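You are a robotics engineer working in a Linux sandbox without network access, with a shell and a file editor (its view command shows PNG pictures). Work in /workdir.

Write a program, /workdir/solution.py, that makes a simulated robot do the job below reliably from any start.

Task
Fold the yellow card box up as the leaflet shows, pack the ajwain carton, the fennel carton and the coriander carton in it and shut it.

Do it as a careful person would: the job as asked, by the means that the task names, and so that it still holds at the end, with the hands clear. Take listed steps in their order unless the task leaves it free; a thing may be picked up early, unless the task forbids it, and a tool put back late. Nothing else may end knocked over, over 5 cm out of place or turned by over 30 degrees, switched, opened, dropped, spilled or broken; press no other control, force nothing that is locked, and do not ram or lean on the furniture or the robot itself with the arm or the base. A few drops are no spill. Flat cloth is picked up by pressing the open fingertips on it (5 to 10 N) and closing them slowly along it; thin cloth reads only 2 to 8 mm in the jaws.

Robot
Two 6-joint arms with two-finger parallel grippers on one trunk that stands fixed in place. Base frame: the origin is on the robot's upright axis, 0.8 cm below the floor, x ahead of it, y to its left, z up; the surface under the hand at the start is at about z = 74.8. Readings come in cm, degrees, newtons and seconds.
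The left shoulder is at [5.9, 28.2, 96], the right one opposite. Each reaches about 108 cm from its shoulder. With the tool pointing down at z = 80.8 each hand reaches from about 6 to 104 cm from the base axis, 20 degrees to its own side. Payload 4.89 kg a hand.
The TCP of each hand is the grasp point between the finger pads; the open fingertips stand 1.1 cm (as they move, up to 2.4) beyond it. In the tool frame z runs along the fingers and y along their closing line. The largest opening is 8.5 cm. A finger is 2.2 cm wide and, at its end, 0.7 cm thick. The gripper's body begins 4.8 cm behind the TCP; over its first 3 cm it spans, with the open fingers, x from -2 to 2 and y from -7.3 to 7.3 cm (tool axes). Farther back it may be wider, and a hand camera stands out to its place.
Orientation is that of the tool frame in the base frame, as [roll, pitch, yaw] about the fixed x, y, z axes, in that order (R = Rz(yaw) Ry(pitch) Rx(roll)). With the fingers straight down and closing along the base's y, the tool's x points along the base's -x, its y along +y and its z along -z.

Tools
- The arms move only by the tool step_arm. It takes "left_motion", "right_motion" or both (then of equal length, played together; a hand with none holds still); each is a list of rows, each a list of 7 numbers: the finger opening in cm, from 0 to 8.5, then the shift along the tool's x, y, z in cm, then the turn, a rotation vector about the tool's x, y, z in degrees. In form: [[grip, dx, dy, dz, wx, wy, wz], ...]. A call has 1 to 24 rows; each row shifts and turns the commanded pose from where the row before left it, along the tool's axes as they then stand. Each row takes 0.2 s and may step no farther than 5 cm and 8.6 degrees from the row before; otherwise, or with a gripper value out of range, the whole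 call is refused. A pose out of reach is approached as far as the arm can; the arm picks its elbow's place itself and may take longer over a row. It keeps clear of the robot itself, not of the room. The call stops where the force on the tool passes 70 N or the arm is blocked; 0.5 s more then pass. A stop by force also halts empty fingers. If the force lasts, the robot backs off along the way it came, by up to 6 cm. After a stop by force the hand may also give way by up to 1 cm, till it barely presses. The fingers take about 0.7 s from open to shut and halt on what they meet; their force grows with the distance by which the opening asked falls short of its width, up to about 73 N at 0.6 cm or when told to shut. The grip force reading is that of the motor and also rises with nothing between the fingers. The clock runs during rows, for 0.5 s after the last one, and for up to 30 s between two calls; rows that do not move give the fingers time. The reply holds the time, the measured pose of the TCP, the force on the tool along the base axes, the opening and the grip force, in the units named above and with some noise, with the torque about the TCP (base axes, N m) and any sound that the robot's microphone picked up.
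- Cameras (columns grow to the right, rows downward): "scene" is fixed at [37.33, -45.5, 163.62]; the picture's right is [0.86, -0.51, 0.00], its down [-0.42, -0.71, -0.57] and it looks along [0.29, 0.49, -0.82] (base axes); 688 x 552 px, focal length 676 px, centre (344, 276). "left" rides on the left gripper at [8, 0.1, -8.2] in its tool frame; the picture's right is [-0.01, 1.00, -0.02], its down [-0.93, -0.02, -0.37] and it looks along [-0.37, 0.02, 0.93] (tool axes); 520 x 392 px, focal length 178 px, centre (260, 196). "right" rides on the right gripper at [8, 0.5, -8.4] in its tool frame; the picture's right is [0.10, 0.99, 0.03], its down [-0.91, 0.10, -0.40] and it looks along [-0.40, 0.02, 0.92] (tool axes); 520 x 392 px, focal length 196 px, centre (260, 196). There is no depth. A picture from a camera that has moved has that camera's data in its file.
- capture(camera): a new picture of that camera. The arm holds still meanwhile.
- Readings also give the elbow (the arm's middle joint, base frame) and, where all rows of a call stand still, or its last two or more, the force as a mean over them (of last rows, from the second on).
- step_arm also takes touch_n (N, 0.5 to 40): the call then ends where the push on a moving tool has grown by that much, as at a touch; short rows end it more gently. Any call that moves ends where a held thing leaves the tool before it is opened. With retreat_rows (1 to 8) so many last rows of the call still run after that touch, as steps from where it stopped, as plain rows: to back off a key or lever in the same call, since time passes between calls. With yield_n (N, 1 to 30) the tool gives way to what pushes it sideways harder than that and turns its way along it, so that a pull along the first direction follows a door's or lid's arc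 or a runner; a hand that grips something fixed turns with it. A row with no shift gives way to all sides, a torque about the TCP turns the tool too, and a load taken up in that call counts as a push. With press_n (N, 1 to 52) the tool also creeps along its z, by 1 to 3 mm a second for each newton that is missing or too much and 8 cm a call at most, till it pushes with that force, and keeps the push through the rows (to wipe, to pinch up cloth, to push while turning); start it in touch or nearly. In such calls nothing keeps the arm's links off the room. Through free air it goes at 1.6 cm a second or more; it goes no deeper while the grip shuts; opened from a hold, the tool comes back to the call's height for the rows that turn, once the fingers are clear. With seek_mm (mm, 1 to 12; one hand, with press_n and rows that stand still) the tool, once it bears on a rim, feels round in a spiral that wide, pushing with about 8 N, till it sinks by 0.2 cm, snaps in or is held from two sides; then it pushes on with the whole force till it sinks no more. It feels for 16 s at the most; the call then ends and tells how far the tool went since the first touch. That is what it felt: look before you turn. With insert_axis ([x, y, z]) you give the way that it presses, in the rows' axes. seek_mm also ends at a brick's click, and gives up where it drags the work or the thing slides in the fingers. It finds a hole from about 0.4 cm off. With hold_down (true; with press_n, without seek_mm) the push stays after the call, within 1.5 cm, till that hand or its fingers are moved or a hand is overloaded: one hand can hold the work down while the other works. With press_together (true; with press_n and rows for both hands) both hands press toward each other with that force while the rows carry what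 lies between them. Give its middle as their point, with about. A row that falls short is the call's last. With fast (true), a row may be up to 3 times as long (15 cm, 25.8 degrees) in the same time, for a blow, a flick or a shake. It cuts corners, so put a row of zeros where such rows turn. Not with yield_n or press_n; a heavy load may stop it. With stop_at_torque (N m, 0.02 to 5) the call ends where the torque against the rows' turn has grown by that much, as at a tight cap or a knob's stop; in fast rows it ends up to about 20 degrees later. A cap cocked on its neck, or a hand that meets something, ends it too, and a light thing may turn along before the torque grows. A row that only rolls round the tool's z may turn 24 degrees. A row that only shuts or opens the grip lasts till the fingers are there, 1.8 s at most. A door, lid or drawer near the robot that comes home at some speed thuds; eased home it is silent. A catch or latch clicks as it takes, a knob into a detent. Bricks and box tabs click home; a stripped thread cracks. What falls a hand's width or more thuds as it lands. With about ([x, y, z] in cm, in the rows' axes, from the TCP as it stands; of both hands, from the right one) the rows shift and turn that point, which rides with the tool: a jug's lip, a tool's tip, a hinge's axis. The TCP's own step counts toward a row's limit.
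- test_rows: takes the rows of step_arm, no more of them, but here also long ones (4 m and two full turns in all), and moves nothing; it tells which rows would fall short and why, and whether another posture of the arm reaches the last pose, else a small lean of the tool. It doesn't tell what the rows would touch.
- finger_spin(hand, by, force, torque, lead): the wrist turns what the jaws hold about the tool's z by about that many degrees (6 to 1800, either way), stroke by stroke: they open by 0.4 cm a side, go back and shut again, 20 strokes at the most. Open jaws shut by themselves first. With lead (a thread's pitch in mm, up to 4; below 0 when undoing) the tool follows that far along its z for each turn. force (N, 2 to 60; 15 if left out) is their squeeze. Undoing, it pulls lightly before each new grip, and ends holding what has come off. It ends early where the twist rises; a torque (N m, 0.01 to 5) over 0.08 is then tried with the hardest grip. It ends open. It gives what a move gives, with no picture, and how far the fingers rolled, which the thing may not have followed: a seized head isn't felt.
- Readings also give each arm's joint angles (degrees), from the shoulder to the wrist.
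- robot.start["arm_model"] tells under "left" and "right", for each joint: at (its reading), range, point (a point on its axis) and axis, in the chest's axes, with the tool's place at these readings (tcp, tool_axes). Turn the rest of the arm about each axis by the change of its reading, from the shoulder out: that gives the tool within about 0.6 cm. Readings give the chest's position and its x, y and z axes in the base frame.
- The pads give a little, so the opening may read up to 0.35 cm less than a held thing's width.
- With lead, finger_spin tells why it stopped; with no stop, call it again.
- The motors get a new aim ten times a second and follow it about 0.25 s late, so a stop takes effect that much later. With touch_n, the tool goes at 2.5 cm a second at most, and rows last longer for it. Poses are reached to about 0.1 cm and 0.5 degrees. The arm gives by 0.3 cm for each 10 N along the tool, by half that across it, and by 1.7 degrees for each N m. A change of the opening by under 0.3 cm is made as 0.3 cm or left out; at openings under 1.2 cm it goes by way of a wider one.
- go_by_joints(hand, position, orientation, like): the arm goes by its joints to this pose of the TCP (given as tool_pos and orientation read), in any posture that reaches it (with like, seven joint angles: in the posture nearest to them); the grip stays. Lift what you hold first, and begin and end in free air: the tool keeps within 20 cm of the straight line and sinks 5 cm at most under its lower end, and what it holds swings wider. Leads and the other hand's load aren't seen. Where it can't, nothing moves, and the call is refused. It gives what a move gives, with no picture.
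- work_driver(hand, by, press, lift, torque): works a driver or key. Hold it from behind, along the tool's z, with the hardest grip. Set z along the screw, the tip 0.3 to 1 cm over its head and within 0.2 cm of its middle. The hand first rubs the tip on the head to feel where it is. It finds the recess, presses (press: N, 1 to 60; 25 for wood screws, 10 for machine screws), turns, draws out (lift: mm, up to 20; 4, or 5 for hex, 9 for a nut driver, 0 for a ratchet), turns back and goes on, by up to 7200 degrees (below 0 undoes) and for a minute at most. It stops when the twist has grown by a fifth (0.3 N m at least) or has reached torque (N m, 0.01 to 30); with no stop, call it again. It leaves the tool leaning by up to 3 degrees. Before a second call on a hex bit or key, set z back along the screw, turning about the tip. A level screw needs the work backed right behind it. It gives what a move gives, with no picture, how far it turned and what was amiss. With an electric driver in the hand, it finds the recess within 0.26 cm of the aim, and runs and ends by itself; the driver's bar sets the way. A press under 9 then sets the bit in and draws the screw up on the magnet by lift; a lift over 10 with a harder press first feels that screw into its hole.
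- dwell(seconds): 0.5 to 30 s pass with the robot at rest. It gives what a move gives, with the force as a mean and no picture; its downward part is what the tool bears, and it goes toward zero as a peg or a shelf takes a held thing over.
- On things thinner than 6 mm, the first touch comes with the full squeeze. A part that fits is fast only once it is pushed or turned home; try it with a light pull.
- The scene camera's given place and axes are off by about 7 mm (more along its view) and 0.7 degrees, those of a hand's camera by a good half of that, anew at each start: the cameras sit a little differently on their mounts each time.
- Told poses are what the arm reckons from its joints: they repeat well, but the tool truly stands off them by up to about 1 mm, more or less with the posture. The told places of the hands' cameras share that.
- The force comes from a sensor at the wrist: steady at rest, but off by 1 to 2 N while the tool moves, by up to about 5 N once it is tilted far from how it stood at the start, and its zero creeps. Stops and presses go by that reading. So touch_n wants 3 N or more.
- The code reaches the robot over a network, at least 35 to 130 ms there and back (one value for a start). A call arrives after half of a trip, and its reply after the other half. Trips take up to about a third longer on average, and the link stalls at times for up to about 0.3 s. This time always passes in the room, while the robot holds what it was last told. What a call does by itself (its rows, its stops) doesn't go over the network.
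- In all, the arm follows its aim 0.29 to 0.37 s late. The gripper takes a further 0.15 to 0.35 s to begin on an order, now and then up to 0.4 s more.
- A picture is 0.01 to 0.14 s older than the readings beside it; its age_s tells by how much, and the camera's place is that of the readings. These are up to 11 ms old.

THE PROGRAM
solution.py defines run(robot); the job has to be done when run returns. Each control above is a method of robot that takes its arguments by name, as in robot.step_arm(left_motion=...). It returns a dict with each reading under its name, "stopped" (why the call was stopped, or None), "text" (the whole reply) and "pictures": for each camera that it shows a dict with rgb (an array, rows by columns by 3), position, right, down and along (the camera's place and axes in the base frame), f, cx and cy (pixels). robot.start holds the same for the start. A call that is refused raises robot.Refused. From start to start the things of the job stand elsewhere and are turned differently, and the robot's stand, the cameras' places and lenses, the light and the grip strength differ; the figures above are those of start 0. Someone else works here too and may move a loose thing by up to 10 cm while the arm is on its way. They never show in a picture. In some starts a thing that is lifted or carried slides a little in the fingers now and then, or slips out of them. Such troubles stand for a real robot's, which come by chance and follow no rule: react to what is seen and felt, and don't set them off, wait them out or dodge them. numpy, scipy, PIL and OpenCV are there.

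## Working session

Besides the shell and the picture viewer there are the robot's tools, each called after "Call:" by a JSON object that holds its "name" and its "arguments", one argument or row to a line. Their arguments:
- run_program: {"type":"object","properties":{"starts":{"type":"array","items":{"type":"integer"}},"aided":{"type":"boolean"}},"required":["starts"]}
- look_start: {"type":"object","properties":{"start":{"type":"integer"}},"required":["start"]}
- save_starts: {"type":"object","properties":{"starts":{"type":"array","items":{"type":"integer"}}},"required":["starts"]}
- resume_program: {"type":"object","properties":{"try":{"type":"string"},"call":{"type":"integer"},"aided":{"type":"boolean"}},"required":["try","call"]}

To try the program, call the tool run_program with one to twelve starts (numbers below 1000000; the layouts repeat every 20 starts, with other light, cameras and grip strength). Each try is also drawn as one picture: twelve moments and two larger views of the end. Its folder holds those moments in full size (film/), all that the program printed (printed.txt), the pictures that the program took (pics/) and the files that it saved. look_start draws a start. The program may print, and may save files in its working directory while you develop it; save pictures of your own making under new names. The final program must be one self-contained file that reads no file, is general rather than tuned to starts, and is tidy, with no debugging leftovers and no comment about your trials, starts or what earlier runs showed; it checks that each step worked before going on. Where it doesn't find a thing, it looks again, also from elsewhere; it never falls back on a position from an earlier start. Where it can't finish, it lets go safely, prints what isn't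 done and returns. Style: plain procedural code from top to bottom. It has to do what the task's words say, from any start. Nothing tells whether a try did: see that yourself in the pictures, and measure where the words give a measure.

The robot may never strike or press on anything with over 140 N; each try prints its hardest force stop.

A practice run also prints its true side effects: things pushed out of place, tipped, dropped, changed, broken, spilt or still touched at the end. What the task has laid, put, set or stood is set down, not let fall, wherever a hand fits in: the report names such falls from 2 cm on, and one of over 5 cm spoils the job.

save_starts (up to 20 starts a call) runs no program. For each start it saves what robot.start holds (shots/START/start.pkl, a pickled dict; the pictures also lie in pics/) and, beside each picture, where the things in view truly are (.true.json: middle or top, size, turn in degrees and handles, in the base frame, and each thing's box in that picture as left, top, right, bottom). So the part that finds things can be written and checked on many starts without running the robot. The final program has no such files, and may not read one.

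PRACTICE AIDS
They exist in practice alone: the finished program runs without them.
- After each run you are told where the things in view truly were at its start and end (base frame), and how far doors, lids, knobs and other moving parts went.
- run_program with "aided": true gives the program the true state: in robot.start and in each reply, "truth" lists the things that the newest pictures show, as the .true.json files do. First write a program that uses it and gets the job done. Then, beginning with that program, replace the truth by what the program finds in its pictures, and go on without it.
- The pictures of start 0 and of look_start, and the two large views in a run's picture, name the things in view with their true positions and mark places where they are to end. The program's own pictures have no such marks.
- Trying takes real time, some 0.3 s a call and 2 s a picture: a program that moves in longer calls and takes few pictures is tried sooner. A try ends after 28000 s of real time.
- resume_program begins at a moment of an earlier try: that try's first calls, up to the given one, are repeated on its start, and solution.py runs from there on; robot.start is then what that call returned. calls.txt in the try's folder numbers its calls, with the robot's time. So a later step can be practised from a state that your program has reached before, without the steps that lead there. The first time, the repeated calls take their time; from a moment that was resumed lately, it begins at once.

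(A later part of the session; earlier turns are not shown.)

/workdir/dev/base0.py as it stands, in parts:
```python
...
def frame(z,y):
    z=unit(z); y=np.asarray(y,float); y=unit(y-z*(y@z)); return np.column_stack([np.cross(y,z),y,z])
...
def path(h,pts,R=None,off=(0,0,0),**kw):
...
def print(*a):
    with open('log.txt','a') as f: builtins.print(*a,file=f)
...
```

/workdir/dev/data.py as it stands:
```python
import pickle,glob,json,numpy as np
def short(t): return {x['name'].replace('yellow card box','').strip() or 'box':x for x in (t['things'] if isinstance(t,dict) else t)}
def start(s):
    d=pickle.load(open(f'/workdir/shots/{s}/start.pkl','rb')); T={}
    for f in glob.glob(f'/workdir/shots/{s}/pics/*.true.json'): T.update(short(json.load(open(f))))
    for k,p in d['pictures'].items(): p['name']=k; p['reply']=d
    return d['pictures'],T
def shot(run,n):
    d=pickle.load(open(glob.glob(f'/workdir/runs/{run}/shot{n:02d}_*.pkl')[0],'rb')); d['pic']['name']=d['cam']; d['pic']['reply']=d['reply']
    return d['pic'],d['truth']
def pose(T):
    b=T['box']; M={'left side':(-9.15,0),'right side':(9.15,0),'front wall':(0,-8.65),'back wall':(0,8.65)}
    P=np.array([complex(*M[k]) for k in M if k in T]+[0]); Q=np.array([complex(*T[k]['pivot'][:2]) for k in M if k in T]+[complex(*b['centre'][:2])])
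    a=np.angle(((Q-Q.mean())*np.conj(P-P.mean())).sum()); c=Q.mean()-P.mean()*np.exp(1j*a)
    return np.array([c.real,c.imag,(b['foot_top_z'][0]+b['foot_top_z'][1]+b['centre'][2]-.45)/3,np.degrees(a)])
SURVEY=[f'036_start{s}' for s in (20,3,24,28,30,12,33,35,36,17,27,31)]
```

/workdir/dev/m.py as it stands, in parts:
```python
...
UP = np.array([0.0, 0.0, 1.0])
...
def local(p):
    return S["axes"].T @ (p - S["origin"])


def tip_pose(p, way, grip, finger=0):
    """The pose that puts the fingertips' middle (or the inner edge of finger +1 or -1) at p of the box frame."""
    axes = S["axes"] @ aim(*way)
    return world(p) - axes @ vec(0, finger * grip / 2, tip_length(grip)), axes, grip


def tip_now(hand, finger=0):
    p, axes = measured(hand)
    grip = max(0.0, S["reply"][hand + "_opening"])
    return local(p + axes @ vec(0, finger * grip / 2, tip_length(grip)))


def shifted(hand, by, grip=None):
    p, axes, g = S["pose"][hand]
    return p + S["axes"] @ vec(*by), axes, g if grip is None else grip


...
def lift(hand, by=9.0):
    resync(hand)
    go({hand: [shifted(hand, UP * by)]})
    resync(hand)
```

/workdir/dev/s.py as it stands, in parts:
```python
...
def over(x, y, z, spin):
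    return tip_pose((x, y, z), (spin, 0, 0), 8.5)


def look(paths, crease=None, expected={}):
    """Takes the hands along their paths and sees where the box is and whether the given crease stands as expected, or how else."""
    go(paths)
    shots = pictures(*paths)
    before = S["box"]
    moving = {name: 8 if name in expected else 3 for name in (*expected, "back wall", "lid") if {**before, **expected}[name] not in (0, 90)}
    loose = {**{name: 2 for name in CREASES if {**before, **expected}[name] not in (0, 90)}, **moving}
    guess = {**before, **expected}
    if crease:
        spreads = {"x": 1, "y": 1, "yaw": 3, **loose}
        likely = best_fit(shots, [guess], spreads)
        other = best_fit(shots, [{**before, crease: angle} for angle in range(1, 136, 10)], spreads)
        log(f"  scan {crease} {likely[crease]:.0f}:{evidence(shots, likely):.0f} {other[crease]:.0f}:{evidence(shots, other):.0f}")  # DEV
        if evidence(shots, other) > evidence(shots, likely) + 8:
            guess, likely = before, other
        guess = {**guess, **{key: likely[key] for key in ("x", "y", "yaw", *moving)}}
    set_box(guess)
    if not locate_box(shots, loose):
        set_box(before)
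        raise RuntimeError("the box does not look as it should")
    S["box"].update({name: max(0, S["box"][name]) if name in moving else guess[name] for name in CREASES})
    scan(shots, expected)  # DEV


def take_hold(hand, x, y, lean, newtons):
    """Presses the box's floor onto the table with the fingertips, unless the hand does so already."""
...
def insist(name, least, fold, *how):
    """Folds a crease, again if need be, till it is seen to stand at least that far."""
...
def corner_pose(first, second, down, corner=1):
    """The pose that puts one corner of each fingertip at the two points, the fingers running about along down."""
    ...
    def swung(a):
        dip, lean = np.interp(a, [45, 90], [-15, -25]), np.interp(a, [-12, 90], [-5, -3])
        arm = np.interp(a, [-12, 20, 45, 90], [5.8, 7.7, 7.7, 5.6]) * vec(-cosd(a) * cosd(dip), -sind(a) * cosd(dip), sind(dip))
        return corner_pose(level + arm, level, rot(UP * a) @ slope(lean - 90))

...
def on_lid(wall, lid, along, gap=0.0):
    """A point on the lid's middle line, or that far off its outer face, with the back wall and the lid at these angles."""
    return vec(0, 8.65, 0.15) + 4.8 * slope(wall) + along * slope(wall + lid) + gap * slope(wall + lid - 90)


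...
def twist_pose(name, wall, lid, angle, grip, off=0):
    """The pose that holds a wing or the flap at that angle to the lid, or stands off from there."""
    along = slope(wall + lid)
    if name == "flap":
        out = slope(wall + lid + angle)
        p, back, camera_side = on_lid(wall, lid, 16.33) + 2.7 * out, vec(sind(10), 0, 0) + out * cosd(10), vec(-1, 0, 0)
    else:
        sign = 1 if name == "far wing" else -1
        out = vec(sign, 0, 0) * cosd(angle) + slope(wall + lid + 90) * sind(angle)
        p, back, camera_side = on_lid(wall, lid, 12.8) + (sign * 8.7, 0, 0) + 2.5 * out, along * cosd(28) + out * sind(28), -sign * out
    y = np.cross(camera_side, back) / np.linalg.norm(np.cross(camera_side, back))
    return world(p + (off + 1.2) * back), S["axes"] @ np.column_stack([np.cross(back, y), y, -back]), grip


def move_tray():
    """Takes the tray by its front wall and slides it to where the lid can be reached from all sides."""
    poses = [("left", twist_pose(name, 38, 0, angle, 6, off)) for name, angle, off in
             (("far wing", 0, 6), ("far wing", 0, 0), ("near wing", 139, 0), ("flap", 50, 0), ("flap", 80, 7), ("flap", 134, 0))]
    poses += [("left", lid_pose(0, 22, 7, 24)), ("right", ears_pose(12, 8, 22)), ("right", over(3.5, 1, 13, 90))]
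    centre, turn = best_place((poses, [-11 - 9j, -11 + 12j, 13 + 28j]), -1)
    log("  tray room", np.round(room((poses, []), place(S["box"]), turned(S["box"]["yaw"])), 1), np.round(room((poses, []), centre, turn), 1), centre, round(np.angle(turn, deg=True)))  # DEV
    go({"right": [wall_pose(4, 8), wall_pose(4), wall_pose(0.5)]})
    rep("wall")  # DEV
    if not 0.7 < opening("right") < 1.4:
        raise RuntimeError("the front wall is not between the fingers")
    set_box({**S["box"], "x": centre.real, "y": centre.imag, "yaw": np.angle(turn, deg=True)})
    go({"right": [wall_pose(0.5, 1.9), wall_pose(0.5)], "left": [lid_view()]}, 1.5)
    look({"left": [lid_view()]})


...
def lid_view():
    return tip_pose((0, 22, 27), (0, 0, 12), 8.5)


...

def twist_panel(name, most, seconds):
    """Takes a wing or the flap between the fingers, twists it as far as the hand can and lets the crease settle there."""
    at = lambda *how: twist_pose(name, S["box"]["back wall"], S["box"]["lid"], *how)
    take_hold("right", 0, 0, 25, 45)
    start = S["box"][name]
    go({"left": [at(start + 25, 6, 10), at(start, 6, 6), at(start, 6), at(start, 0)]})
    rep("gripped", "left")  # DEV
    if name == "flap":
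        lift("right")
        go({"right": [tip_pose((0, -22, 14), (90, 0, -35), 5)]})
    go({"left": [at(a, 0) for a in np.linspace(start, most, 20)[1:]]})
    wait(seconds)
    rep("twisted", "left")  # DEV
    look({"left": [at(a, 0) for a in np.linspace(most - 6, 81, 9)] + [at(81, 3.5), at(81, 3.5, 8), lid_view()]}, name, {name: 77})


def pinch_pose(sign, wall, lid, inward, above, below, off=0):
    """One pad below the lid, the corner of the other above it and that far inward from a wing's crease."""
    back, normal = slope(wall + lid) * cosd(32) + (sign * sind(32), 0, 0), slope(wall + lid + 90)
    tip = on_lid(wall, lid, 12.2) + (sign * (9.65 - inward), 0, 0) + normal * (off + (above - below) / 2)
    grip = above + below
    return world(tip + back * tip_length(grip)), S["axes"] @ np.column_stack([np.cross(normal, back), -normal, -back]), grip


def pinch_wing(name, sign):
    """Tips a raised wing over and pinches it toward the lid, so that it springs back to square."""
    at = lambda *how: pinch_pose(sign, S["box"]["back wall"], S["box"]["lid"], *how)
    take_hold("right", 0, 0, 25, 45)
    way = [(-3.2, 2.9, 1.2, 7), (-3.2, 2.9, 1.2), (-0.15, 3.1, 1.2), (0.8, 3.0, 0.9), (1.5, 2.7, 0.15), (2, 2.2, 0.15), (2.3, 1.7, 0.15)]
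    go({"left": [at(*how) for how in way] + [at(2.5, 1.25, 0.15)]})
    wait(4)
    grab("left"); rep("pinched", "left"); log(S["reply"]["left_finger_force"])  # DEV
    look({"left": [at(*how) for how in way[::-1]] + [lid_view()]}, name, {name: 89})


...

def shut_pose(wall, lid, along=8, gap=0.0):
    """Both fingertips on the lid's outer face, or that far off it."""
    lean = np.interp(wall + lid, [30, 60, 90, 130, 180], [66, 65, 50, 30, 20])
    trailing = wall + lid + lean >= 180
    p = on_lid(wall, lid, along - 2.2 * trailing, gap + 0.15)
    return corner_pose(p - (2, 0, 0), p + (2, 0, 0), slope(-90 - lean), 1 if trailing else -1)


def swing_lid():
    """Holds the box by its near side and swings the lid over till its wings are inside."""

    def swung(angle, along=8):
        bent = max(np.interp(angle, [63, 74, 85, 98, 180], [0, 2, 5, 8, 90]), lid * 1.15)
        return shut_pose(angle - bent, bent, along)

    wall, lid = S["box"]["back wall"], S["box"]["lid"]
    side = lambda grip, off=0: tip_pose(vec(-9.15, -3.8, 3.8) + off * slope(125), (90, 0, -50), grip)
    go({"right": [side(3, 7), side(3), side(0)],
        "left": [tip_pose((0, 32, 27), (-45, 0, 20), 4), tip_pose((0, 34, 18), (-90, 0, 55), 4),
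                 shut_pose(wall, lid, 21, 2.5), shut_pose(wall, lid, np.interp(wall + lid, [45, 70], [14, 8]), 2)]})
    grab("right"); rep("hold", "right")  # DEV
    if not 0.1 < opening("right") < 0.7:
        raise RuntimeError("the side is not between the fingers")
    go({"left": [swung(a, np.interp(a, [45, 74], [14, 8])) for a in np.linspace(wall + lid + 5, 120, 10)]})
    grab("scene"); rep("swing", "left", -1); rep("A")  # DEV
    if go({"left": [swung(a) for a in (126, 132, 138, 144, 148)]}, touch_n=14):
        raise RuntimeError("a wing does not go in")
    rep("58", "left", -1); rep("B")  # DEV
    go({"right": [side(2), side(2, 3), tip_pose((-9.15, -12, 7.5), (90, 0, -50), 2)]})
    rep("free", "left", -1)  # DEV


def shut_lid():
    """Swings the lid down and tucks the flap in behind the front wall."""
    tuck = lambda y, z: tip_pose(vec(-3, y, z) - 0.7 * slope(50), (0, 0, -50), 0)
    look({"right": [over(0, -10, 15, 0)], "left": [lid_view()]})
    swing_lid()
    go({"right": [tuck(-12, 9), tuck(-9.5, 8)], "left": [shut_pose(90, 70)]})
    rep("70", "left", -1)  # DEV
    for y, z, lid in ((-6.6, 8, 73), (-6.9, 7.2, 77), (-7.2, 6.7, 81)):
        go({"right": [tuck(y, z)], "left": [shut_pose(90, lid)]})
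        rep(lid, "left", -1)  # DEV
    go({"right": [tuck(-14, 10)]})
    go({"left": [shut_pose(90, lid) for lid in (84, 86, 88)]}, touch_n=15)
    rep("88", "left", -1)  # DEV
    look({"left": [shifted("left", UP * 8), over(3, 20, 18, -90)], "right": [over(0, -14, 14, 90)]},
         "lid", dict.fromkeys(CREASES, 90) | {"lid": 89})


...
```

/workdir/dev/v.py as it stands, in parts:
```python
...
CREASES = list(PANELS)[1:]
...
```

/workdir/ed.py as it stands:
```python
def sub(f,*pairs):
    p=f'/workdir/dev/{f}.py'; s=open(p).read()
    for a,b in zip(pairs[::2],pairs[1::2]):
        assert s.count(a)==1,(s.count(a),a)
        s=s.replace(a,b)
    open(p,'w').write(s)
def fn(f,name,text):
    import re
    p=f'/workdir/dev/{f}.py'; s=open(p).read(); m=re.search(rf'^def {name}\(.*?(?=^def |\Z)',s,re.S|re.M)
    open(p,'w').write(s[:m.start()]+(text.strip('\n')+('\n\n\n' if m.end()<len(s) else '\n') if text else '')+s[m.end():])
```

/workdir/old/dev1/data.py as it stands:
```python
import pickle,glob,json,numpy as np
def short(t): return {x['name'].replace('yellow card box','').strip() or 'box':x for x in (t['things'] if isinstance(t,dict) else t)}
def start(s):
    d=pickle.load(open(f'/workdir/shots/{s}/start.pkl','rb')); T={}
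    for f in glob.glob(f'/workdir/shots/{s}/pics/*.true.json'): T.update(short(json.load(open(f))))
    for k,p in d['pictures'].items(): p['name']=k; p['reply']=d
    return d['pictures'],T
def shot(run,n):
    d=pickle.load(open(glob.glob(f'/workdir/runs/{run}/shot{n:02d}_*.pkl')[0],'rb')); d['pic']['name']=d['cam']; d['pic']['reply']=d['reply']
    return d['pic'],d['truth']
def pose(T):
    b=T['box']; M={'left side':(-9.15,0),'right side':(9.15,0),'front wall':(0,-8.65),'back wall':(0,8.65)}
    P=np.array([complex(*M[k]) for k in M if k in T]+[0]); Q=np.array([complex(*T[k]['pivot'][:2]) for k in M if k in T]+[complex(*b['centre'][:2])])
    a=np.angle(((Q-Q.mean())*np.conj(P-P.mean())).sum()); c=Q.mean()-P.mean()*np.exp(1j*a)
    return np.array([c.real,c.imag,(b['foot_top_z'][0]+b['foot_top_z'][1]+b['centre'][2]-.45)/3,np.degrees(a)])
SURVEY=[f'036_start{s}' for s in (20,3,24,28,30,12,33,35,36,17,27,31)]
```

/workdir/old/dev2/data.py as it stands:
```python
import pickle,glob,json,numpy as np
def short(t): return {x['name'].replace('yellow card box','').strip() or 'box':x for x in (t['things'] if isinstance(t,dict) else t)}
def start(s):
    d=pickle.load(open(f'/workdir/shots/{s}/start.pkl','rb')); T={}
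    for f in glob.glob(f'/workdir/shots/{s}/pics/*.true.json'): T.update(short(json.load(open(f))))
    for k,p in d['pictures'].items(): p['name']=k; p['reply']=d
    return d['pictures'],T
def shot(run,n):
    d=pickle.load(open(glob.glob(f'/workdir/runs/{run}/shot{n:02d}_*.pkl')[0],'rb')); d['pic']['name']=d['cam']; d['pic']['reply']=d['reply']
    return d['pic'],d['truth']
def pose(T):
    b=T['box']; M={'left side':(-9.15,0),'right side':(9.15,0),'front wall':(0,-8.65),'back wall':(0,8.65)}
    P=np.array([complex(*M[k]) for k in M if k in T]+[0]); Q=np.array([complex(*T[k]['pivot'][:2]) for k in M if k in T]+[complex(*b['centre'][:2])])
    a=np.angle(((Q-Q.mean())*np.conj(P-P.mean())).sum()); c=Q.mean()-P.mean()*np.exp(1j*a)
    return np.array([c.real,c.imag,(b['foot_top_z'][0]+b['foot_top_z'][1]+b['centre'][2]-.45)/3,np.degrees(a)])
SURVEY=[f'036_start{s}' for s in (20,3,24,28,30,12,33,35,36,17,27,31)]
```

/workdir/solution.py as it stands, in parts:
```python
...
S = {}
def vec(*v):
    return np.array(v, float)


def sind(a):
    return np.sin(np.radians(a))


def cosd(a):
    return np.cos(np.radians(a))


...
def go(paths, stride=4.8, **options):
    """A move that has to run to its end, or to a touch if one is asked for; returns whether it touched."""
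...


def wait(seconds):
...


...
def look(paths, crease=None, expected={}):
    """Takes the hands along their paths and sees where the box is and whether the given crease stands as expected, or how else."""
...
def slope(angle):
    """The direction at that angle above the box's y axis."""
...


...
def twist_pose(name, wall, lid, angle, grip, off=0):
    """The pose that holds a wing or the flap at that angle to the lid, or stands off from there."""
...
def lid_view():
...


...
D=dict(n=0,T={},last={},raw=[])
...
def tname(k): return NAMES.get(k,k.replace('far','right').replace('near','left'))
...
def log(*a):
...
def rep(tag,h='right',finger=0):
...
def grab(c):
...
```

```bash
cd /workdir && ./mk 7 039_start3 7 && cat >> solution.py <<'E'
def fold_lid():
  for name,sign,A,R in (("near wing",-1,13.8,3.6),("far wing",1,14.3,3.9)):
    def at(angle,grip,off=0):
        wall,lid=S["box"]["back wall"], S["box"]["lid"]; along=slope(wall+lid)
        out = vec(sign, 0, 0) * cosd(angle) + slope(wall + lid + 90) * sind(angle)
        p,a,g=twist_pose(name,wall,lid,angle,grip,off)
        return p+S["axes"]@(out*(R-2.5)+along*(A-12.8)),a,g
    go({"left": [at(25, 6, 8), at(0, 6, 4), at(0, 6), at(0, 0)]})
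    go({"left": [at(a, 0) for a in np.linspace(0, 130, 20)[1:]]})
    for a in (138,142,146,150,154,158):
        go({"left":[at(a,0)]}); grab('right'); rep(a,'left'); log(S['reply']['left_ft_torque'],S['reply']['left_joint angles'][-1],D['T'][tname(name)]['now'])
        if np.linalg.norm(S['reply']['left_ft_torque'])>1.3: break
    wait(6)
    look({"left": [at(a, 0) for a in np.linspace(a - 6, 90, 9)] + [at(90, 3.5), at(90, 3.5, 8), lid_view()]},name,{name:88}); rep('end','left'); log(S['box']['back wall'],S['box']['lid'],D['T']['back wall']['now'],D['T']['lid']['now'])
E
```

```text
['221 377.2 s dwell']
```

Call:
{"name": "resume_program", "arguments": {
  "try": "039_start3",
  "call": 221,
  "aided": true
}}

```text
start 3: the program ran to its end; ended at 436 s after 37 calls; force stops 0; side effects: seed box is still touched; picture: runs/047_start3/film.png
truly, at the start (base frame, cm): yellow card box middle [75.7, 17.5, 74.8], turned 4.0 degrees; ajwain carton middle [57.1, -14.6, 75.8], turned 77.0 degrees; yellow card box inside top [75.7, 17.6, 75.0], turned 4.0 degrees; fennel carton middle [68.4, -11.8, 75.8], turned -6.0 degrees; coriander carton middle [90.4, -15.9, 75.8], turned -146.0 degrees; yellow card box left back ear middle [63.5, 27.8, 74.8], turned to 0.0 degrees (shut 90.0, open 0.0); yellow card box left side middle [64.2, 16.8, 74.8], turned to 0.0 degrees (shut 90.0, open 0.0); yellow card box left front ear middle [64.9, 5.5, 74.8], turned to -0.0 degrees (shut 90.0, open 0.0); yellow card box left lid wing middle [63.8, 38.7, 74.8], turned to 0.0 degrees (shut 90.0, open 0.0); yellow card box inner wall middle [76.8, 1.0, 74.8], turned to 0.0 degrees (shut 90.0, open 0.0); yellow card box back wall middle [75.0, 28.5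, 74.8], turned to -0.0 degrees (shut 90.0, open 0.0); yellow card box wall top middle [76.6, 3.7, 74.8], turned to -0.0 degrees (shut 90.0, open 0.0); yellow card box front wall middle [76.4, 6.4, 74.8], turned to -0.0 degrees (shut 90.0, open 0.0); yellow card box lid middle [74.4, 39.1, 74.8], turned to 0.0 degrees (shut 90.0, open 0.0)
truly, at the end (base frame, cm): yellow card box middle [73.8, 7.2, 74.8], turned 12.0 degrees; ajwain carton middle [72.0, -34.0, 75.8], turned -7.0 degrees; yellow card box inside top [73.8, 7.3, 75.0], turned 12.0 degrees; fennel carton middle [59.0, -34.1, 75.8], turned -7.0 degrees; coriander carton middle [90.4, -15.9, 75.8], turned -146.0 degrees; yellow card box inner wall middle [75.5, -0.6, 77.2], turned to 87.4 degrees (shut 90.0, open 0.0); yellow card box wall top middle [75.6, -1.0, 79.6], turned to 91.7 degrees (shut 90.0, open 0.0); yellow card box front wall middle [75.7, -1.3, 77.2], turned to 89.4 degrees (shut 90.0, open 0.0); yellow card box left side middle [64.9, 5.2, 77.2], turned to 90.4 degrees (shut 90.0, open 0.0); yellow card box right side middle [82.8, 9.1, 77.2], turned to 89.7 degrees (shut 90.0, open 0.0); yellow card box left back ear middle [65.7, 14.1, 77.2], turned to 86.1 degrees (shut 90.0, open 0.0); yellow card box back wall middle [71.5, 17.5, 76.2], turned to 36.1 degrees (shut 90.0, open 0.0); yellow card box right back ear middle [78.3, 16.9, 77.2], turned to 85.2 degrees (shut 90.0, open 0.0); yellow card box lid flap middle [67.9, 34.1, 87.8], turned to -18.6 degrees (shut 90.0, open 0.0); yellow card box lid middle [69.7, 25.9, 82.5], turned to -0.1 degrees (shut 90.0, open 0.0); yellow card box right lid wing middle [78.4, 26.9, 84.1], turned to 90.3 degrees (shut 90.0, open 0.0)
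truly, parts that move: yellow card box left back ear turns from 90 (shut) to 0 (open) degrees: 0 at the start, 0 to 86.3 on the way, 86.1 at the end; yellow card box left side turns from 90 (shut) to 0 (open) degrees: 0 at the start, 0 to 90.4 on the way, 90.4 at the end; yellow card box left front ear turns from 90 (shut) to 0 (open) degrees: -0 at the start, -0 to -0 on the way, -0 at the end; yellow card box left lid wing turns from 90 (shut) to 0 (open) degrees: 0 at the start, 0 to 151.6 on the way, 89.7 at the end; yellow card box inner wall turns from 90 (shut) to 0 (open) degrees: 0 at the start, 0 to 87.4 on the way, 87.4 at the end; yellow card box back wall turns from 90 (shut) to 0 (open) degrees: -0 at the start, -0 to 37.6 on the way, 36.1 at the end; yellow card box wall top turns from 90 (shut) to 0 (open) degrees: -0 at the start, -0 to 91.7 on the way, 91.7 at the end; yellow card box front wall turns from 90 (shut) to 0 (open) degrees: -0 at the start, -0 to 89.4 on the way, 89.4 at the end
```

```bash
cd /workdir && ./lg
```

```text
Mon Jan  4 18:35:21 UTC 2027
/workdir/runs/047_start3
== 7 fold the wings and the flap t=377.2
387 138 l -6.32 21.69 12.24 g0.3 F-3,-2,-1 fw=89 wt=92 iw=87 bw=36 f=-5 fs=90 fbe=85 ns=90 nbe=86 nW=137 | 0.2 0.0 0.4
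[0.0, -0.43, 0.04] 119.9 136.8
388 142 l -6.15 21.80 12.13 g0.3 F-3,-1,-0 f=-12 nW=141 | 0.2 0.0 0.4
[0.01, -0.66, 0.08] 121.8 140.6
389 146 l -6.04 21.90 11.97 g0.3 F-4,1,1 f=-19 nW=144 | 0.2 0.0 0.4
[0.09, -0.69, 0.06] 123.9 144.5
390 150 l -5.94 22.02 11.82 g0.3 F-4,1,1 f=-25 nW=148 | 0.2 -0.0 0.2
[0.16, -0.77, -0.09] 125.8 148.0
391 154 l -5.83 22.14 11.67 g0.3 F-4,-2,-1 f=-36 nW=152 | 0.3 -0.0 0.0
[0.17, -0.9, -0.09] 127.8 151.6
392 158 l -5.84 22.27 11.50 g0.4 F-5,-1,-0  | 0.3 -0.0 0.4
[0.24, -1.55, -0.79] 128.5 151.3
  scan near wing 88:71 122:83
406 look1 box a0.59 at 73.6,7.2,12 err -0.2 0.1 -0.0 -0.3 nW121/90
  CHEAT near wing 89.7
406 end l -0.07 21.97 27.04 g8.5 F-0,0,-0 l=-2 f=-19 nW=90 | 0.1 -0.1 0.3
36.7945574720375 0 37.3 -2.2
417 138 l 6.38 21.92 12.80 g0.3 F-1,-2,-1 fW=137 | 0.2 -0.1 -0.1
[-0.01, -0.1, 0.23] -121.8 137.3
418 142 l 6.25 22.00 12.70 g0.3 F-2,-3,-2 fW=141 | 0.2 -0.1 -0.1
[0.08, -0.13, 0.37] -124.9 141.3
419 146 l 6.09 22.12 12.54 g0.3 F-2,-3,-1 fW=145 | 0.2 -0.1 -0.1
[0.09, -0.06, 0.32] -128.0 145.4
420 150 l 5.98 22.25 12.35 g0.3 F-3,-2,-1 fW=149 | 0.2 -0.1 -0.1
[0.07, 0.08, 0.3] -131.3 149.4
421 154 l 5.87 22.37 12.22 g0.3 F-1,-2,-0 f=-27 fW=153 | 0.2 -0.1 -0.1
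[0.02, -0.02, 0.38] -134.3 153.1
422 158 l 5.80 22.52 12.01 g0.4 F0,-1,0 f=-30 | 0.2 -0.1 -0.1
[-0.15, 0.52, 0.7] -136.6 154.5
  scan far wing 85:56 131:61
435 look2 box a0.53 at 73.7,7.3,12 err -0.1 0.2 -0.0 -0.3 fW83/90
435 end l 0.01 22.05 27.08 g8.5 F-0,0,0 l=-0 f=-19 fW=90 | 0.0 -0.2 0.3
34.40535968249728 0 36.1 -0.1
== done t=435.2
fw=89 wt=92 iw=87 bw=36 f=-19 fs=90 fbe=85 fW=90 ns=90 nbe=86
```

```bash
cd /workdir
cat dev/vt.py; ./lk 47 3:1 3:2
```

```text
import sys,time,pickle,glob; sys.path.insert(0,'/workdir/dev')
import data
log=note=lambda *a:None
for f in 'm v p'.split(): exec(compile(open(f'/workdir/dev/{f}.py').read(),f'/workdir/dev/{f}.py','exec'))
np.set_printoptions(suppress=True,linewidth=200,precision=2)
def reset(): S['mount']={k:0. for k in MOUNT}
reset()
FLAT=dict(thing='box',x=0,y=0,z=74.,yaw=0,**{k:0. for k in CREASES})
S['shoulder']={'left':vec(6,42,96),'right':vec(6,-42,96)}
def V(p): S['reply']=p['reply']; return view(p['name'],p)
P4=lambda s:vec(s['x'],s['y'],s['z'],s['yaw'])
def err(s,T): e=P4(s)-data.pose(T); e[3]=(e[3]+180)%360-180; return e
NAMES={'far side':'right side','near side':'left side','flap':'lid flap','far wing':'right lid wing','near wing':'left lid wing'}
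def tname(k): return NAMES.get(k,k.replace('far','right').replace('near','left'))
def draw(shot,states,k=2):
    im=cv2.resize(np.clip(shot['rgb'][:,:,::-1],0,255).astype(np.uint8),None,fx=k,fy=k,interpolation=cv2.INTER_CUBIC)
    for st in states:
        w,t,n,trust,off,face=find_edges(shot,st,3)
        for p,tr,o in zip(t-off[:,None]*n,trust,off): cv2.circle(im,tuple((((p+.5)*k-.5)*16).astype(int).tolist()),20,(0,255,0) if tr*(abs(o)<1.3)>.5 else (255,0,255),-1,cv2.LINE_AA,4)
    return im
def sheet(ims,k=2):
    while len(ims)%k: ims.append(ims[0]*0)
    cv2.imwrite('/workdir/v/a.png',np.vstack([np.hstack(ims[i:i+k]) for i in range(0,len(ims),k)]))
def load(run,n):
    d=pickle.load(open(glob.glob(f'/workdir/runs/{run}/look{int(n):03d}.pkl')[0],'rb')); S.update(d['S'])
    for s in d['shots']: s['rgb']=s['rgb'].astype(np.float32)
    if d['after']['thing']=='box' and d['pose'] is not None:
        d['true']={**d['after'],**dict(zip(('x','y','_','yaw'),d['pose'])),**{k:d['T'][tname(k)]['now'] for k in CREASES if tname(k) in d['T']}}
    return d
```

View /workdir/v/a.png

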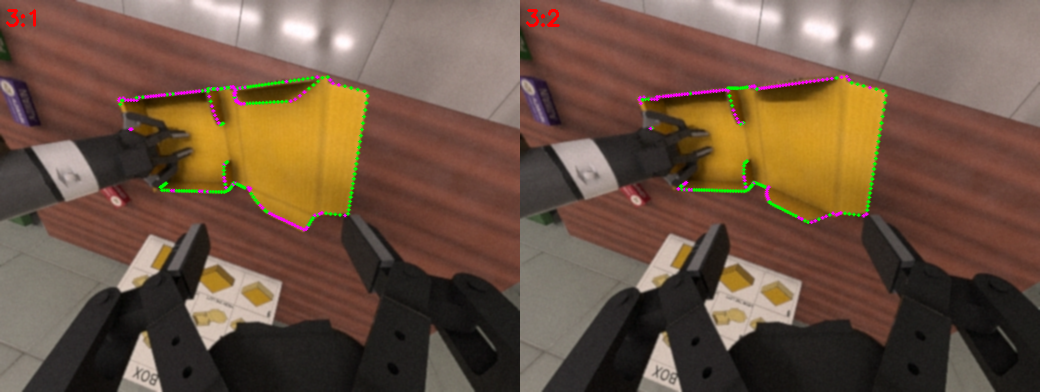

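```bash
cd /workdir && python3 - <<'E'
from ed import *
fn('s','pinch_pose',''); fn('s','pinch_wing','')
sub('s','on_lid(wall, lid, 12.8) + (sign * 8.7, 0, 0) + 2.5 * out','on_lid(wall, lid, 14) + (sign * 8.7, 0, 0) + 3.7 * out',
 '''    S["box"].update({name: max(0, S["box"][name]) if name in moving else guess[name] for name in CREASES})''','''    S["box"].update({name: guess[name] for name in CREASES if name not in moving})''',
 'return tip_pose((0, 22, 27), (0, 0, 12), 8.5)','return tip_pose((0, 22, 23), (-90, 0, 10), 8.5)',
 '''(("far wing", 0, 6), ("far wing", 0, 0), ("near wing", 139, 0),''','''(("far wing", 0, 3.5), ("far wing", 25, 7), ("near wing", 153, 0),''')
fn('s','twist_panel','''
def twist_panel(name, most, settled):
    """Takes a wing or the flap between the fingers, twists it as far as the hand can and lets the crease settle there."""
    at = lambda *how: twist_pose(name, S["box"]["back wall"], S["box"]["lid"], *how)
    take_hold("right", 0, 0, 25, 30)
    start, clear = S["box"][name], 6 if name == "flap" else 3.5
    go({"left": [at(start + 25, 6, clear + 3.5), at(start, 6, clear), at(start, 6), at(start, 0)]})
    rep("gripped", "left")  # DEV
    if name == "flap":
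        lift("right")
        go({"right": [tip_pose((0, -22, 14), (90, 0, -35), 5)]})
    go({"left": [at(a, 0) for a in np.linspace(start, most, 21)[1:]]})
    wait(7)
    rep("twisted", "left")  # DEV
    back = [at(a, 0) for a in np.linspace(most - 6, settled, 9)] + [at(settled, 3.5), at(settled, 3.5, 8)]
    look({"left": back + [lid_view()]}, name, {"flap": -17, name: settled})
''')
fn('s','fold_lid','''
def fold_lid():
    insist("near wing", 83, twist_panel, 153, 89)
    insist("far wing", 83, twist_panel, 153, 89)
    insist("flap", 68, twist_panel, 134, 79)
''')
E
./mk 9 039_start3 7
```

```text
['221 377.2 s dwell']
```

Call:
{"name": "resume_program", "arguments": {
  "try": "039_start3",
  "call": 221,
  "aided": true
}}

```text
start 3: the program ran to its end; ended at 580 s after 90 calls; force stops 0; side effects: none; picture: runs/048_start3/film.png
truly, at the start (base frame, cm): yellow card box middle [75.7, 17.5, 74.8], turned 4.0 degrees; ajwain carton middle [57.1, -14.6, 75.8], turned 77.0 degrees; yellow card box inside top [75.7, 17.6, 75.0], turned 4.0 degrees; fennel carton middle [68.4, -11.8, 75.8], turned -6.0 degrees; coriander carton middle [90.4, -15.9, 75.8], turned -146.0 degrees; yellow card box left back ear middle [63.5, 27.8, 74.8], turned to 0.0 degrees (shut 90.0, open 0.0); yellow card box left side middle [64.2, 16.8, 74.8], turned to 0.0 degrees (shut 90.0, open 0.0); yellow card box left front ear middle [64.9, 5.5, 74.8], turned to -0.0 degrees (shut 90.0, open 0.0); yellow card box left lid wing middle [63.8, 38.7, 74.8], turned to 0.0 degrees (shut 90.0, open 0.0); yellow card box inner wall middle [76.8, 1.0, 74.8], turned to 0.0 degrees (shut 90.0, open 0.0); yellow card box back wall middle [75.0, 28.5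, 74.8], turned to -0.0 degrees (shut 90.0, open 0.0); yellow card box wall top middle [76.6, 3.7, 74.8], turned to -0.0 degrees (shut 90.0, open 0.0); yellow card box front wall middle [76.4, 6.4, 74.8], turned to -0.0 degrees (shut 90.0, open 0.0); yellow card box lid middle [74.4, 39.1, 74.8], turned to 0.0 degrees (shut 90.0, open 0.0)
truly, at the end (base frame, cm): yellow card box middle [75.3, 2.4, 74.8], turned 13.0 degrees; ajwain carton middle [80.4, 4.4, 76.1], turned 100.0 degrees; yellow card box inside top [75.3, 2.5, 75.0], turned 13.0 degrees; fennel carton middle [68.4, 1.8, 76.1], turned 103.0 degrees; coriander carton middle [74.3, 3.2, 76.1], turned -78.0 degrees; yellow card box wall top middle [77.1, -5.8, 79.6], turned to 91.7 degrees (shut 90.0, open 0.0); yellow card box front wall middle [77.2, -6.1, 77.2], turned to 89.4 degrees (shut 90.0, open 0.0); yellow card box lid flap middle [73.0, 12.5, 95.1], turned to 78.9 degrees (shut 90.0, open 0.0); yellow card box lid middle [72.7, 14.2, 86.5], turned to 40.2 degrees (shut 90.0, open 0.0); yellow card box right lid wing middle [81.6, 14.3, 86.9], turned to 89.6 degrees (shut 90.0, open 0.0); yellow card box left side middle [66.4, 0.4, 77.2], turned to 90.1 degrees (shut 90.0, open 0.0); yellow card box right side middle [84.3, 4.4, 77.2], turned to 89.6 degrees (shut 90.0, open 0.0); yellow card box left lid wing middle [64.5, 10.5, 86.9], turned to 88.1 degrees (shut 90.0, open 0.0); yellow card box back wall middle [73.1, 12.4, 76.6], turned to 48.1 degrees (shut 90.0, open 0.0); yellow card box left back ear middle [67.2, 9.2, 77.2], turned to 86.9 degrees (shut 90.0, open 0.0); yellow card box right back ear middle [79.8, 12.1, 77.2], turned to 86.5 degrees (shut 90.0, open 0.0)
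truly, parts that move: yellow card box left back ear turns from 90 (shut) to 0 (open) degrees: 0 at the start, 0 to 90.1 on the way, 86.9 at the end; yellow card box left side turns from 90 (shut) to 0 (open) degrees: 0 at the start, 0 to 90.4 on the way, 90.1 at the end; yellow card box left front ear turns from 90 (shut) to 0 (open) degrees: -0 at the start, -0 to -0 on the way, -0 at the end; yellow card box left lid wing turns from 90 (shut) to 0 (open) degrees: 0 at the start, -0.3 to 150.9 on the way, 88.1 at the end; yellow card box inner wall turns from 90 (shut) to 0 (open) degrees: 0 at the start, 0 to 87.4 on the way, 87.4 at the end; yellow card box back wall turns from 90 (shut) to 0 (open) degrees: -0 at the start, -0 to 90.5 on the way, 48.1 at the end; yellow card box wall top turns from 90 (shut) to 0 (open) degrees: -0 at the start, -0 to 91.7 on the way, 91.7 at the end; yellow card box front wall turns from 90 (shut) to 0 (open) degrees: -0 at the start, -0 to 89.4 on the way, 89.4 at the end
```

```bash
cd /workdir && ./lg
```

```text
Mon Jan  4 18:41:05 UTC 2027
/workdir/runs/048_start3
== 7 fold the wings and the flap t=377.2
382 gripped l -11.84 22.98 10.64 g0.3 F-2,-1,1 fw=89 wt=92 iw=87 bw=36 fs=90 fbe=85 ns=90 nbe=86 | 0.1 -0.1 0.0
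394 twisted l -5.83 22.14 11.85 g0.3 F-4,2,2 f=-30 nW=151 | 0.3 -0.1 0.4
  scan near wing 88:110 89:112
404 look1 box a0.77 at 73.7,7.2,13 err -0.1 0.1 -0.0 -0.2 f-13/-14 nW87/88
410 gripped l 11.82 22.96 10.54 g0.3 F-4,-1,1 f=-14 | 0.1 -0.1 0.2
422 twisted l 5.94 22.14 11.74 g0.3 F-0,2,1 f=-33 fW=152 | 0.1 -0.1 0.1
  scan far wing 90:115 88:115
428 look2 box a0.81 at 73.7,7.1,13 err -0.1 0.1 -0.0 -0.3 f-16/-17 fW90/90
435 gripped l -0.19 27.15 13.01 g0.3 F-4,1,2 f=-16 fW=90 | 0.1 -0.1 0.3
452 twisted l -0.11 24.04 12.80 g0.3 F-1,0,0 f=133 nW=88 | -0.1 -0.1 -0.2
  scan flap 84:96 86:115
459 look3 box a0.76 at 73.5,6.9,12 err -0.0 0.1 -0.0 -0.2 f85/79
== 8 pack the cartons t=459.0
465 look4 ajwain a0.92 at 72.1,-34.0,-7 w4.10 err 0.1 0.0 -0 w4.0 tilt0
  near ajwain 0.92
  grip 3.98 0.0
  grip 3.94 2.0
  carried 2.1
486 look5 ajwain a0.94 at 76.5,8.5,-78 w4.12 err -0.1 0.2 -0 w4.0 tilt0
491 look6 fennel a0.94 at 59.1,-34.0,-7 w4.03 err 0.1 0.1 0 w4.0 tilt0
  near fennel 0.83
  grip 3.98 0.1
  grip 3.94 1.4
  grip 3.90 2.7
  carried 2.9
513 look7 fennel a0.94 at 70.2,7.1,-78 w3.98 err -0.0 0.1 -0 w4.0 tilt0
524 look8 coriander a0.94 at 90.5,-15.8,-146 w4.03 err 0.1 0.1 -0 w4.0 tilt0
  near coriander 0.9
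  grip 3.98 0.0
  grip 3.94 2.7
  carried 2.2
543 look9 coriander a0.92 at 73.3,7.9,-78 w4.07 err -0.0 0.1 0 w4.0 tilt0
== 9 shut the lid t=543.4
548 look10 box a0.65 at 74.2,7.0,13 err -0.1 0.1 -0.0 -0.3
553 hold r -9.16 -3.77 3.89 g0.3 F-0,-1,0 f=79 | -0.0 -0.3 0.0
556 swing l -1.96 5.56 11.20 g4.0 F-1,3,1 bw=90 l=28 fbe=90 nbe=90 | 0.0 -0.4 -0.6
556 A r -9.19 -3.80 3.90 g0.3 F-1,-3,-1  | 0.0 -0.4 -0.6
558 58 l -1.99 2.81 8.72 g4.0 F-1,1,2 l=57 | 0.0 -0.4 -0.7
558 B r -9.15 -3.79 3.87 g0.3 F-0,-1,0  | 0.0 -0.4 -0.7
560 free l -1.99 2.78 8.73 g4.0 F-1,1,2  | 0.0 -0.4 -0.6
563 70 l -1.97 2.03 7.47 g4.0 F-1,-0,3 l=69 | 0.1 -0.6 -0.3
564 73 l -1.94 2.09 7.37 g4.0 F-1,4,6 f=123 | 0.1 -0.6 -0.6
565 77 l -1.92 1.95 7.08 g4.0 F-1,2,9 l=72 f=121 | 0.1 -0.6 -0.5
566 81 l -1.95 1.92 7.01 g4.1 F-2,5,14 f=113 | 0.1 -0.6 -0.5
568 88 l -1.95 1.76 6.93 g4.2 F-4,4,28 f=79 | 0.1 -0.8 -0.7
  scan lid 81:6 71:11
572 look11 box a0.30 at 74.8,4.9,13 err -0.5 2.5 -0.0 0.0 l81/40
  CHEAT back wall 48.1
  CHEAT lid 40.2
== done t=572.5
fw=89 wt=92 bw=48 l=40 f=79 fs=90 fbe=86 fW=90 ns=90 nbe=87 nW=88
```

```bash
cd /workdir && python3 - <<'E'
from ed import *
fn('s','shut_pose','''
def shut_pose(wall, lid, along=12.5, gap=0.0):
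    """Both fingertips on the lid's outer face, or that far off it."""
    lean = np.interp(wall + lid, [30, 60, 90, 130, 180], [66, 65, 50, 30, 20])
    trailing = wall + lid + lean >= 180
    p = on_lid(wall, lid, along - 2.2 * trailing, gap + 0.15)
    return corner_pose(p + (1, 0, 0), p + (5, 0, 0), slope(-90 - lean), 1 if trailing else -1)
''')
sub('s','''[swung(a) for a in (126, 132, 138, 144, 148)]''','''[swung(*how) for how in zip(np.linspace(126, 150, 5), np.linspace(9, 12.5, 5))]''',
'''    def swung(angle, along=8):''','''    def swung(angle, along):''')
fn('s','shut_lid','''
def tuck_flap():
    """Pushes the flap back over the front wall while the lid comes down; returns whether it slid in."""
    tuck = lambda y, z: tip_pose(vec(-5, y, z) - 0.7 * slope(50), (0, 0, -50), 0)
    look({"right": [tip_pose((0, -19, 12), (0, 0, -30), 8.5)], "left": [shut_pose(90, 71)]}, None, {"back wall": 89, "lid": 71, "flap": 79})
    go({"right": [tuck(-12, 9), tuck(-9.5, 7.6)], "left": [shut_pose(90, 72)]})
    rep("72", "left", -1)  # DEV
    for y, z, lid in ((-7.05, 7.3, 72), (-7.25, 6.5, 76), (-7.4, 6.4, 80)):
        go({"right": [tuck(y, z)], "left": [shut_pose(90, lid)]})
        rep(lid, "left", -1)  # DEV
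    go({"right": [tuck(-14, 10)]})
    go({"left": [shut_pose(90, lid) for lid in (83, 86, 88, 90)]}, touch_n=15)
    rep("90", "left", -1)  # DEV
    return tip_now("left")[2] < 6.5


def shut_lid():
    """Swings the lid down and tucks the flap in behind the front wall."""
    look({"right": [over(0, -10, 15, 0)], "left": [lid_view()]})
    swing_lid()
    if not any(tuck_flap() for _ in range(3)):
        raise RuntimeError("the flap does not go in")
    wait(6)
    look({"left": [shifted("left", UP * 8), over(3, 16, 18, -90)], "right": [over(0, -14, 14, 90)]},
         "lid", dict.fromkeys(CREASES, 90) | {"lid": 89})
    wait(20); rep("later")  # DEV
''')
E
cat > /tmp/q.py <<'E'
import sys,pickle; sys.path.insert(0,'/workdir/dev')
exec(open('/workdir/dev/q.py').read())
for f in 'v p s'.split(): exec(open(f'/workdir/dev/{f}.py').read())
for x,y,yaw in ((73.8,7,13),(65.4,7,6),(67,13,5)):
    frame(x,y,yaw)
    tuck = lambda y, z: tip_pose(vec(-5, y, z) - 0.7 * slope(50), (0, 0, -50), 0)
    chk('hold',shut_pose(90,60),tip_pose(vec(-9.15,-3.8,3.8),(90,0,-50),0))
    chk('tuck',shut_pose(90,72),tuck(-7.05,7.3))
    print(local(shut_pose(90,90)[0]+shut_pose(90,90)[1][:,2]*2.2))
E
python3 /tmp/q.py; ./mk 9 048_start3 9
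```

```text
hold l [  9.  41.  80. 132.  66. -66.] e0.0 low14.8 xmax83 r [  9.  46.  91. 132.  40. -97.] e0.0 low2.1 xmax75 gap 8.6
tuck l [ 10.  44.  79. 132.  68. -65.] e0.0 low13.1 xmax83 r [  6.  47.  83. 121.  41. -11.] e0.0 low10.2 xmax80 gap 6.8
[ 3.  -2.7  5.5]
hold l [ 10.  33.  94. 134.  65. -72.] e0.0 low14.8 xmax75 r [ 11.  40. 111. 156.  40. -82.] e0.0 low2.1 xmax65 gap 8.6
tuck l [ 12.  36.  92. 136.  68. -71.] e0.0 low13.1 xmax75 r [  7.  38. 105. 144.  40.   2.] e0.0 low10.2 xmax69 gap 6.8
[ 3.  -2.7  5.5]
hold l [  4.  32.  94. 131.  64. -80.] e0.0 low14.8 xmax77 r [ 17.  44. 103. 161.  41. -72.] e0.0 low2.1 xmax66 gap 8.6
tuck l [  6.  35.  93. 133.  67. -78.] e0.0 low13.2 xmax77 r [ 13.  42.  99. 150.  41.  12.] e0.0 low10.2 xmax70 gap 6.8
[ 3.  -2.7  5.5]
['289 543.4 s dwell']
```

```bash
cd /workdir && python3 - <<'E'
from ed import *
sub('s','corner_pose(p + (1, 0, 0), p + (5, 0, 0)','corner_pose(p + (2.5, 0, 0), p + (6, 0, 0)')
E
./mk 9 048_start3 9
```

```text
['289 543.4 s dwell']
```

Call:
{"name": "resume_program", "arguments": {
  "try": "048_start3",
  "call": 289,
  "aided": true
}}

```text
start 3: the program ran to its end; ended at 594 s after 43 calls; force stops 0; side effects: seed box lid is still touched; picture: runs/049_start3/film.png
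truly, at the start (base frame, cm): yellow card box middle [75.7, 17.5, 74.8], turned 4.0 degrees; ajwain carton middle [57.1, -14.6, 75.8], turned 77.0 degrees; yellow card box inside top [75.7, 17.6, 75.0], turned 4.0 degrees; fennel carton middle [68.4, -11.8, 75.8], turned -6.0 degrees; coriander carton middle [90.4, -15.9, 75.8], turned -146.0 degrees; yellow card box left back ear middle [63.5, 27.8, 74.8], turned to 0.0 degrees (shut 90.0, open 0.0); yellow card box left side middle [64.2, 16.8, 74.8], turned to 0.0 degrees (shut 90.0, open 0.0); yellow card box left front ear middle [64.9, 5.5, 74.8], turned to -0.0 degrees (shut 90.0, open 0.0); yellow card box left lid wing middle [63.8, 38.7, 74.8], turned to 0.0 degrees (shut 90.0, open 0.0); yellow card box inner wall middle [76.8, 1.0, 74.8], turned to 0.0 degrees (shut 90.0, open 0.0); yellow card box back wall middle [75.0, 28.5, 74.8], turned to -0.0 degrees (shut 90.0, open 0.0); yellow card box wall top middle [76.6, 3.7, 74.8], turned to -0.0 degrees (shut 90.0, open 0.0); yellow card box front wall middle [76.4, 6.4, 74.8], turned to -0.0 degrees (shut 90.0, open 0.0); yellow card box lid middle [74.4, 39.1, 74.8], turned to 0.0 degrees (shut 90.0, open 0.0)
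truly, at the end (base frame, cm): yellow card box middle [76.2, 6.1, 74.8], turned -1.0 degrees; ajwain carton middle [81.6, 6.9, 76.1], turned 87.0 degrees; yellow card box inside top [76.2, 6.2, 75.0], turned -1.0 degrees; fennel carton middle [69.3, 7.1, 76.1], turned 89.0 degrees; coriander carton middle [75.4, 7.2, 76.1], turned -91.0 degrees; yellow card box lid middle [76.2, 6.9, 82.0], turned to 72.7 degrees (shut 90.0, open 0.0); yellow card box right lid wing middle [84.9, 5.9, 80.3], turned to 89.6 degrees (shut 90.0, open 0.0); yellow card box lid flap middle [76.0, -1.8, 82.7], turned to 78.9 degrees (shut 90.0, open 0.0); yellow card box right side middle [85.3, 5.9, 77.2], turned to 89.6 degrees (shut 90.0, open 0.0); yellow card box wall top middle [76.0, -2.3, 79.6], turned to 91.7 degrees (shut 90.0, open 0.0); yellow card box front wall middle [76.0, -2.6, 77.2], turned to 89.4 degrees (shut 90.0, open 0.0); yellow card box back wall middle [76.4, 14.7, 77.2], turned to 90.2 degrees (shut 90.0, open 0.0); yellow card box left lid wing middle [67.4, 6.3, 80.3], turned to 87.8 degrees (shut 90.0, open 0.0); yellow card box left side middle [67.0, 6.3, 77.2], turned to 89.8 degrees (shut 90.0, open 0.0); yellow card box left back ear middle [69.9, 14.5, 77.2], turned to 89.7 degrees (shut 90.0, open 0.0); leaflet middle [116.7, 11.9, 87.9], turned -97.0 degrees
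truly, parts that move: yellow card box left back ear turns from 90 (shut) to 0 (open) degrees: 0 at the start, 0 to 90 on the way, 89.7 at the end; yellow card box left side turns from 90 (shut) to 0 (open) degrees: 0 at the start, 0 to 90.4 on the way, 89.8 at the end; yellow card box left front ear turns from 90 (shut) to 0 (open) degrees: -0 at the start, -0 to -0 on the way, -0 at the end; yellow card box left lid wing turns from 90 (shut) to 0 (open) degrees: 0 at the start, -0.3 to 150.9 on the way, 87.8 at the end; yellow card box inner wall turns from 90 (shut) to 0 (open) degrees: 0 at the start, 0 to 87.4 on the way, 87.4 at the end; yellow card box back wall turns from 90 (shut) to 0 (open) degrees: -0 at the start, -0 to 90.5 on the way, 90.2 at the end; yellow card box wall top turns from 90 (shut) to 0 (open) degrees: -0 at the start, -0 to 91.7 on the way, 91.7 at the end; yellow card box front wall turns from 90 (shut) to 0 (open) degrees: -0 at the start, -0 to 89.4 on the way, 89.4 at the end
```

```bash
cd /workdir && ./lg
```

```text
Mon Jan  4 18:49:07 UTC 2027
/workdir/runs/049_start3
== 9 shut the lid t=543.4
547 look1 box a0.67 at 74.2,7.0,13 err -0.1 0.0 -0.0 -0.3
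552 hold r -9.16 -3.85 3.74 g0.3 F-0,0,1 fw=89 wt=92 iw=87 bw=35 f=79 fs=90 fW=90 ns=90 nbe=86 nW=88 | 0.0 -0.2 -0.0
555 swing l 2.44 5.69 11.32 g3.5 F-1,2,1 bw=90 l=27 fbe=90 | 0.0 -0.4 -0.6
555 A r -9.17 -3.93 3.76 g0.3 F-1,-2,0  | 0.0 -0.4 -0.6
559 58 l 2.42 -1.10 10.84 g3.5 F-1,1,1 l=59 | 0.1 -0.3 -0.7
559 B r -9.15 -3.88 3.76 g0.3 F-1,-1,0  | 0.1 -0.3 -0.7
561 free l 2.42 -1.14 10.86 g3.5 F-1,1,1  | 0.1 -0.4 -0.3
565 look2 box a0.67 at 74.5,6.5,12 err 0.1 -0.0 -0.0 -0.1 bw90/90 l70/69 f81/79
566 72 l 2.38 -2.12 8.75 g3.5 F-1,-0,2 l=70 nbe=90 | 0.0 -0.6 -0.3
567 72 l 2.39 -2.07 8.75 g3.5 F-0,0,2 f=92 | 0.3 0.2 -5.8
568 76 l 2.40 -2.24 8.47 g3.6 F-2,2,10 l=73 | 0.4 0.2 -6.0
569 80 l 2.40 -2.41 8.37 g3.6 F-4,4,21  | 0.5 0.0 -6.1
573 90 l 2.46 -2.52 8.42 g3.5 F-2,1,7 f=79 | 0.7 -0.2 -6.3
576 look3 box a0.78 at 75.0,6.8,6 err 0.1 0.1 -0.0 -0.1 bw91/90 l72/72 f80/79
578 72 l 2.49 -2.10 8.54 g3.4 F-1,-1,3  | 0.3 -0.2 0.3
578 72 l 2.52 -2.06 8.52 g3.4 F-0,1,3 f=101 | 0.3 -0.1 -1.5
579 76 l 2.54 -2.23 8.37 g3.5 F-2,3,13  | 0.4 -0.1 -1.6
580 80 l 2.54 -2.36 8.30 g3.6 F-5,4,24  | 0.5 -0.3 -1.8
583 90 l 2.64 -2.49 8.40 g3.4 F-1,0,7 f=79 | 0.5 -0.5 -1.8
585 look4 box a0.67 at 75.4,6.5,3 err 0.1 0.1 -0.0 -0.2 bw90/90 l72/72 f81/79
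588 72 l 2.36 -2.09 8.42 g3.4 F-1,0,1  | 0.2 -0.5 -0.5
588 72 l 2.41 -2.04 8.50 g3.4 F-1,1,5 f=100 | 0.4 -0.1 -4.2
589 76 l 2.40 -2.22 8.36 g3.5 F-3,1,13  | 0.5 -0.2 -4.7
590 80 l 2.33 -2.34 8.27 g3.6 F-4,4,24  | 0.5 -0.2 -4.5
594 90 l 2.48 -2.47 8.35 g3.5 F-1,0,6 f=79 | 0.7 -0.4 -4.7
FAIL RuntimeError('the flap does not go in') ['shut_lid:1291']
594 end l 4.23 -2.47 8.34 g3.5 F-1,0,6  | 0.7 -0.4 -4.7
594 end r -4.98 -14.38 9.36 g0.0 F-1,-1,0  | 0.7 -0.4 -4.7
```

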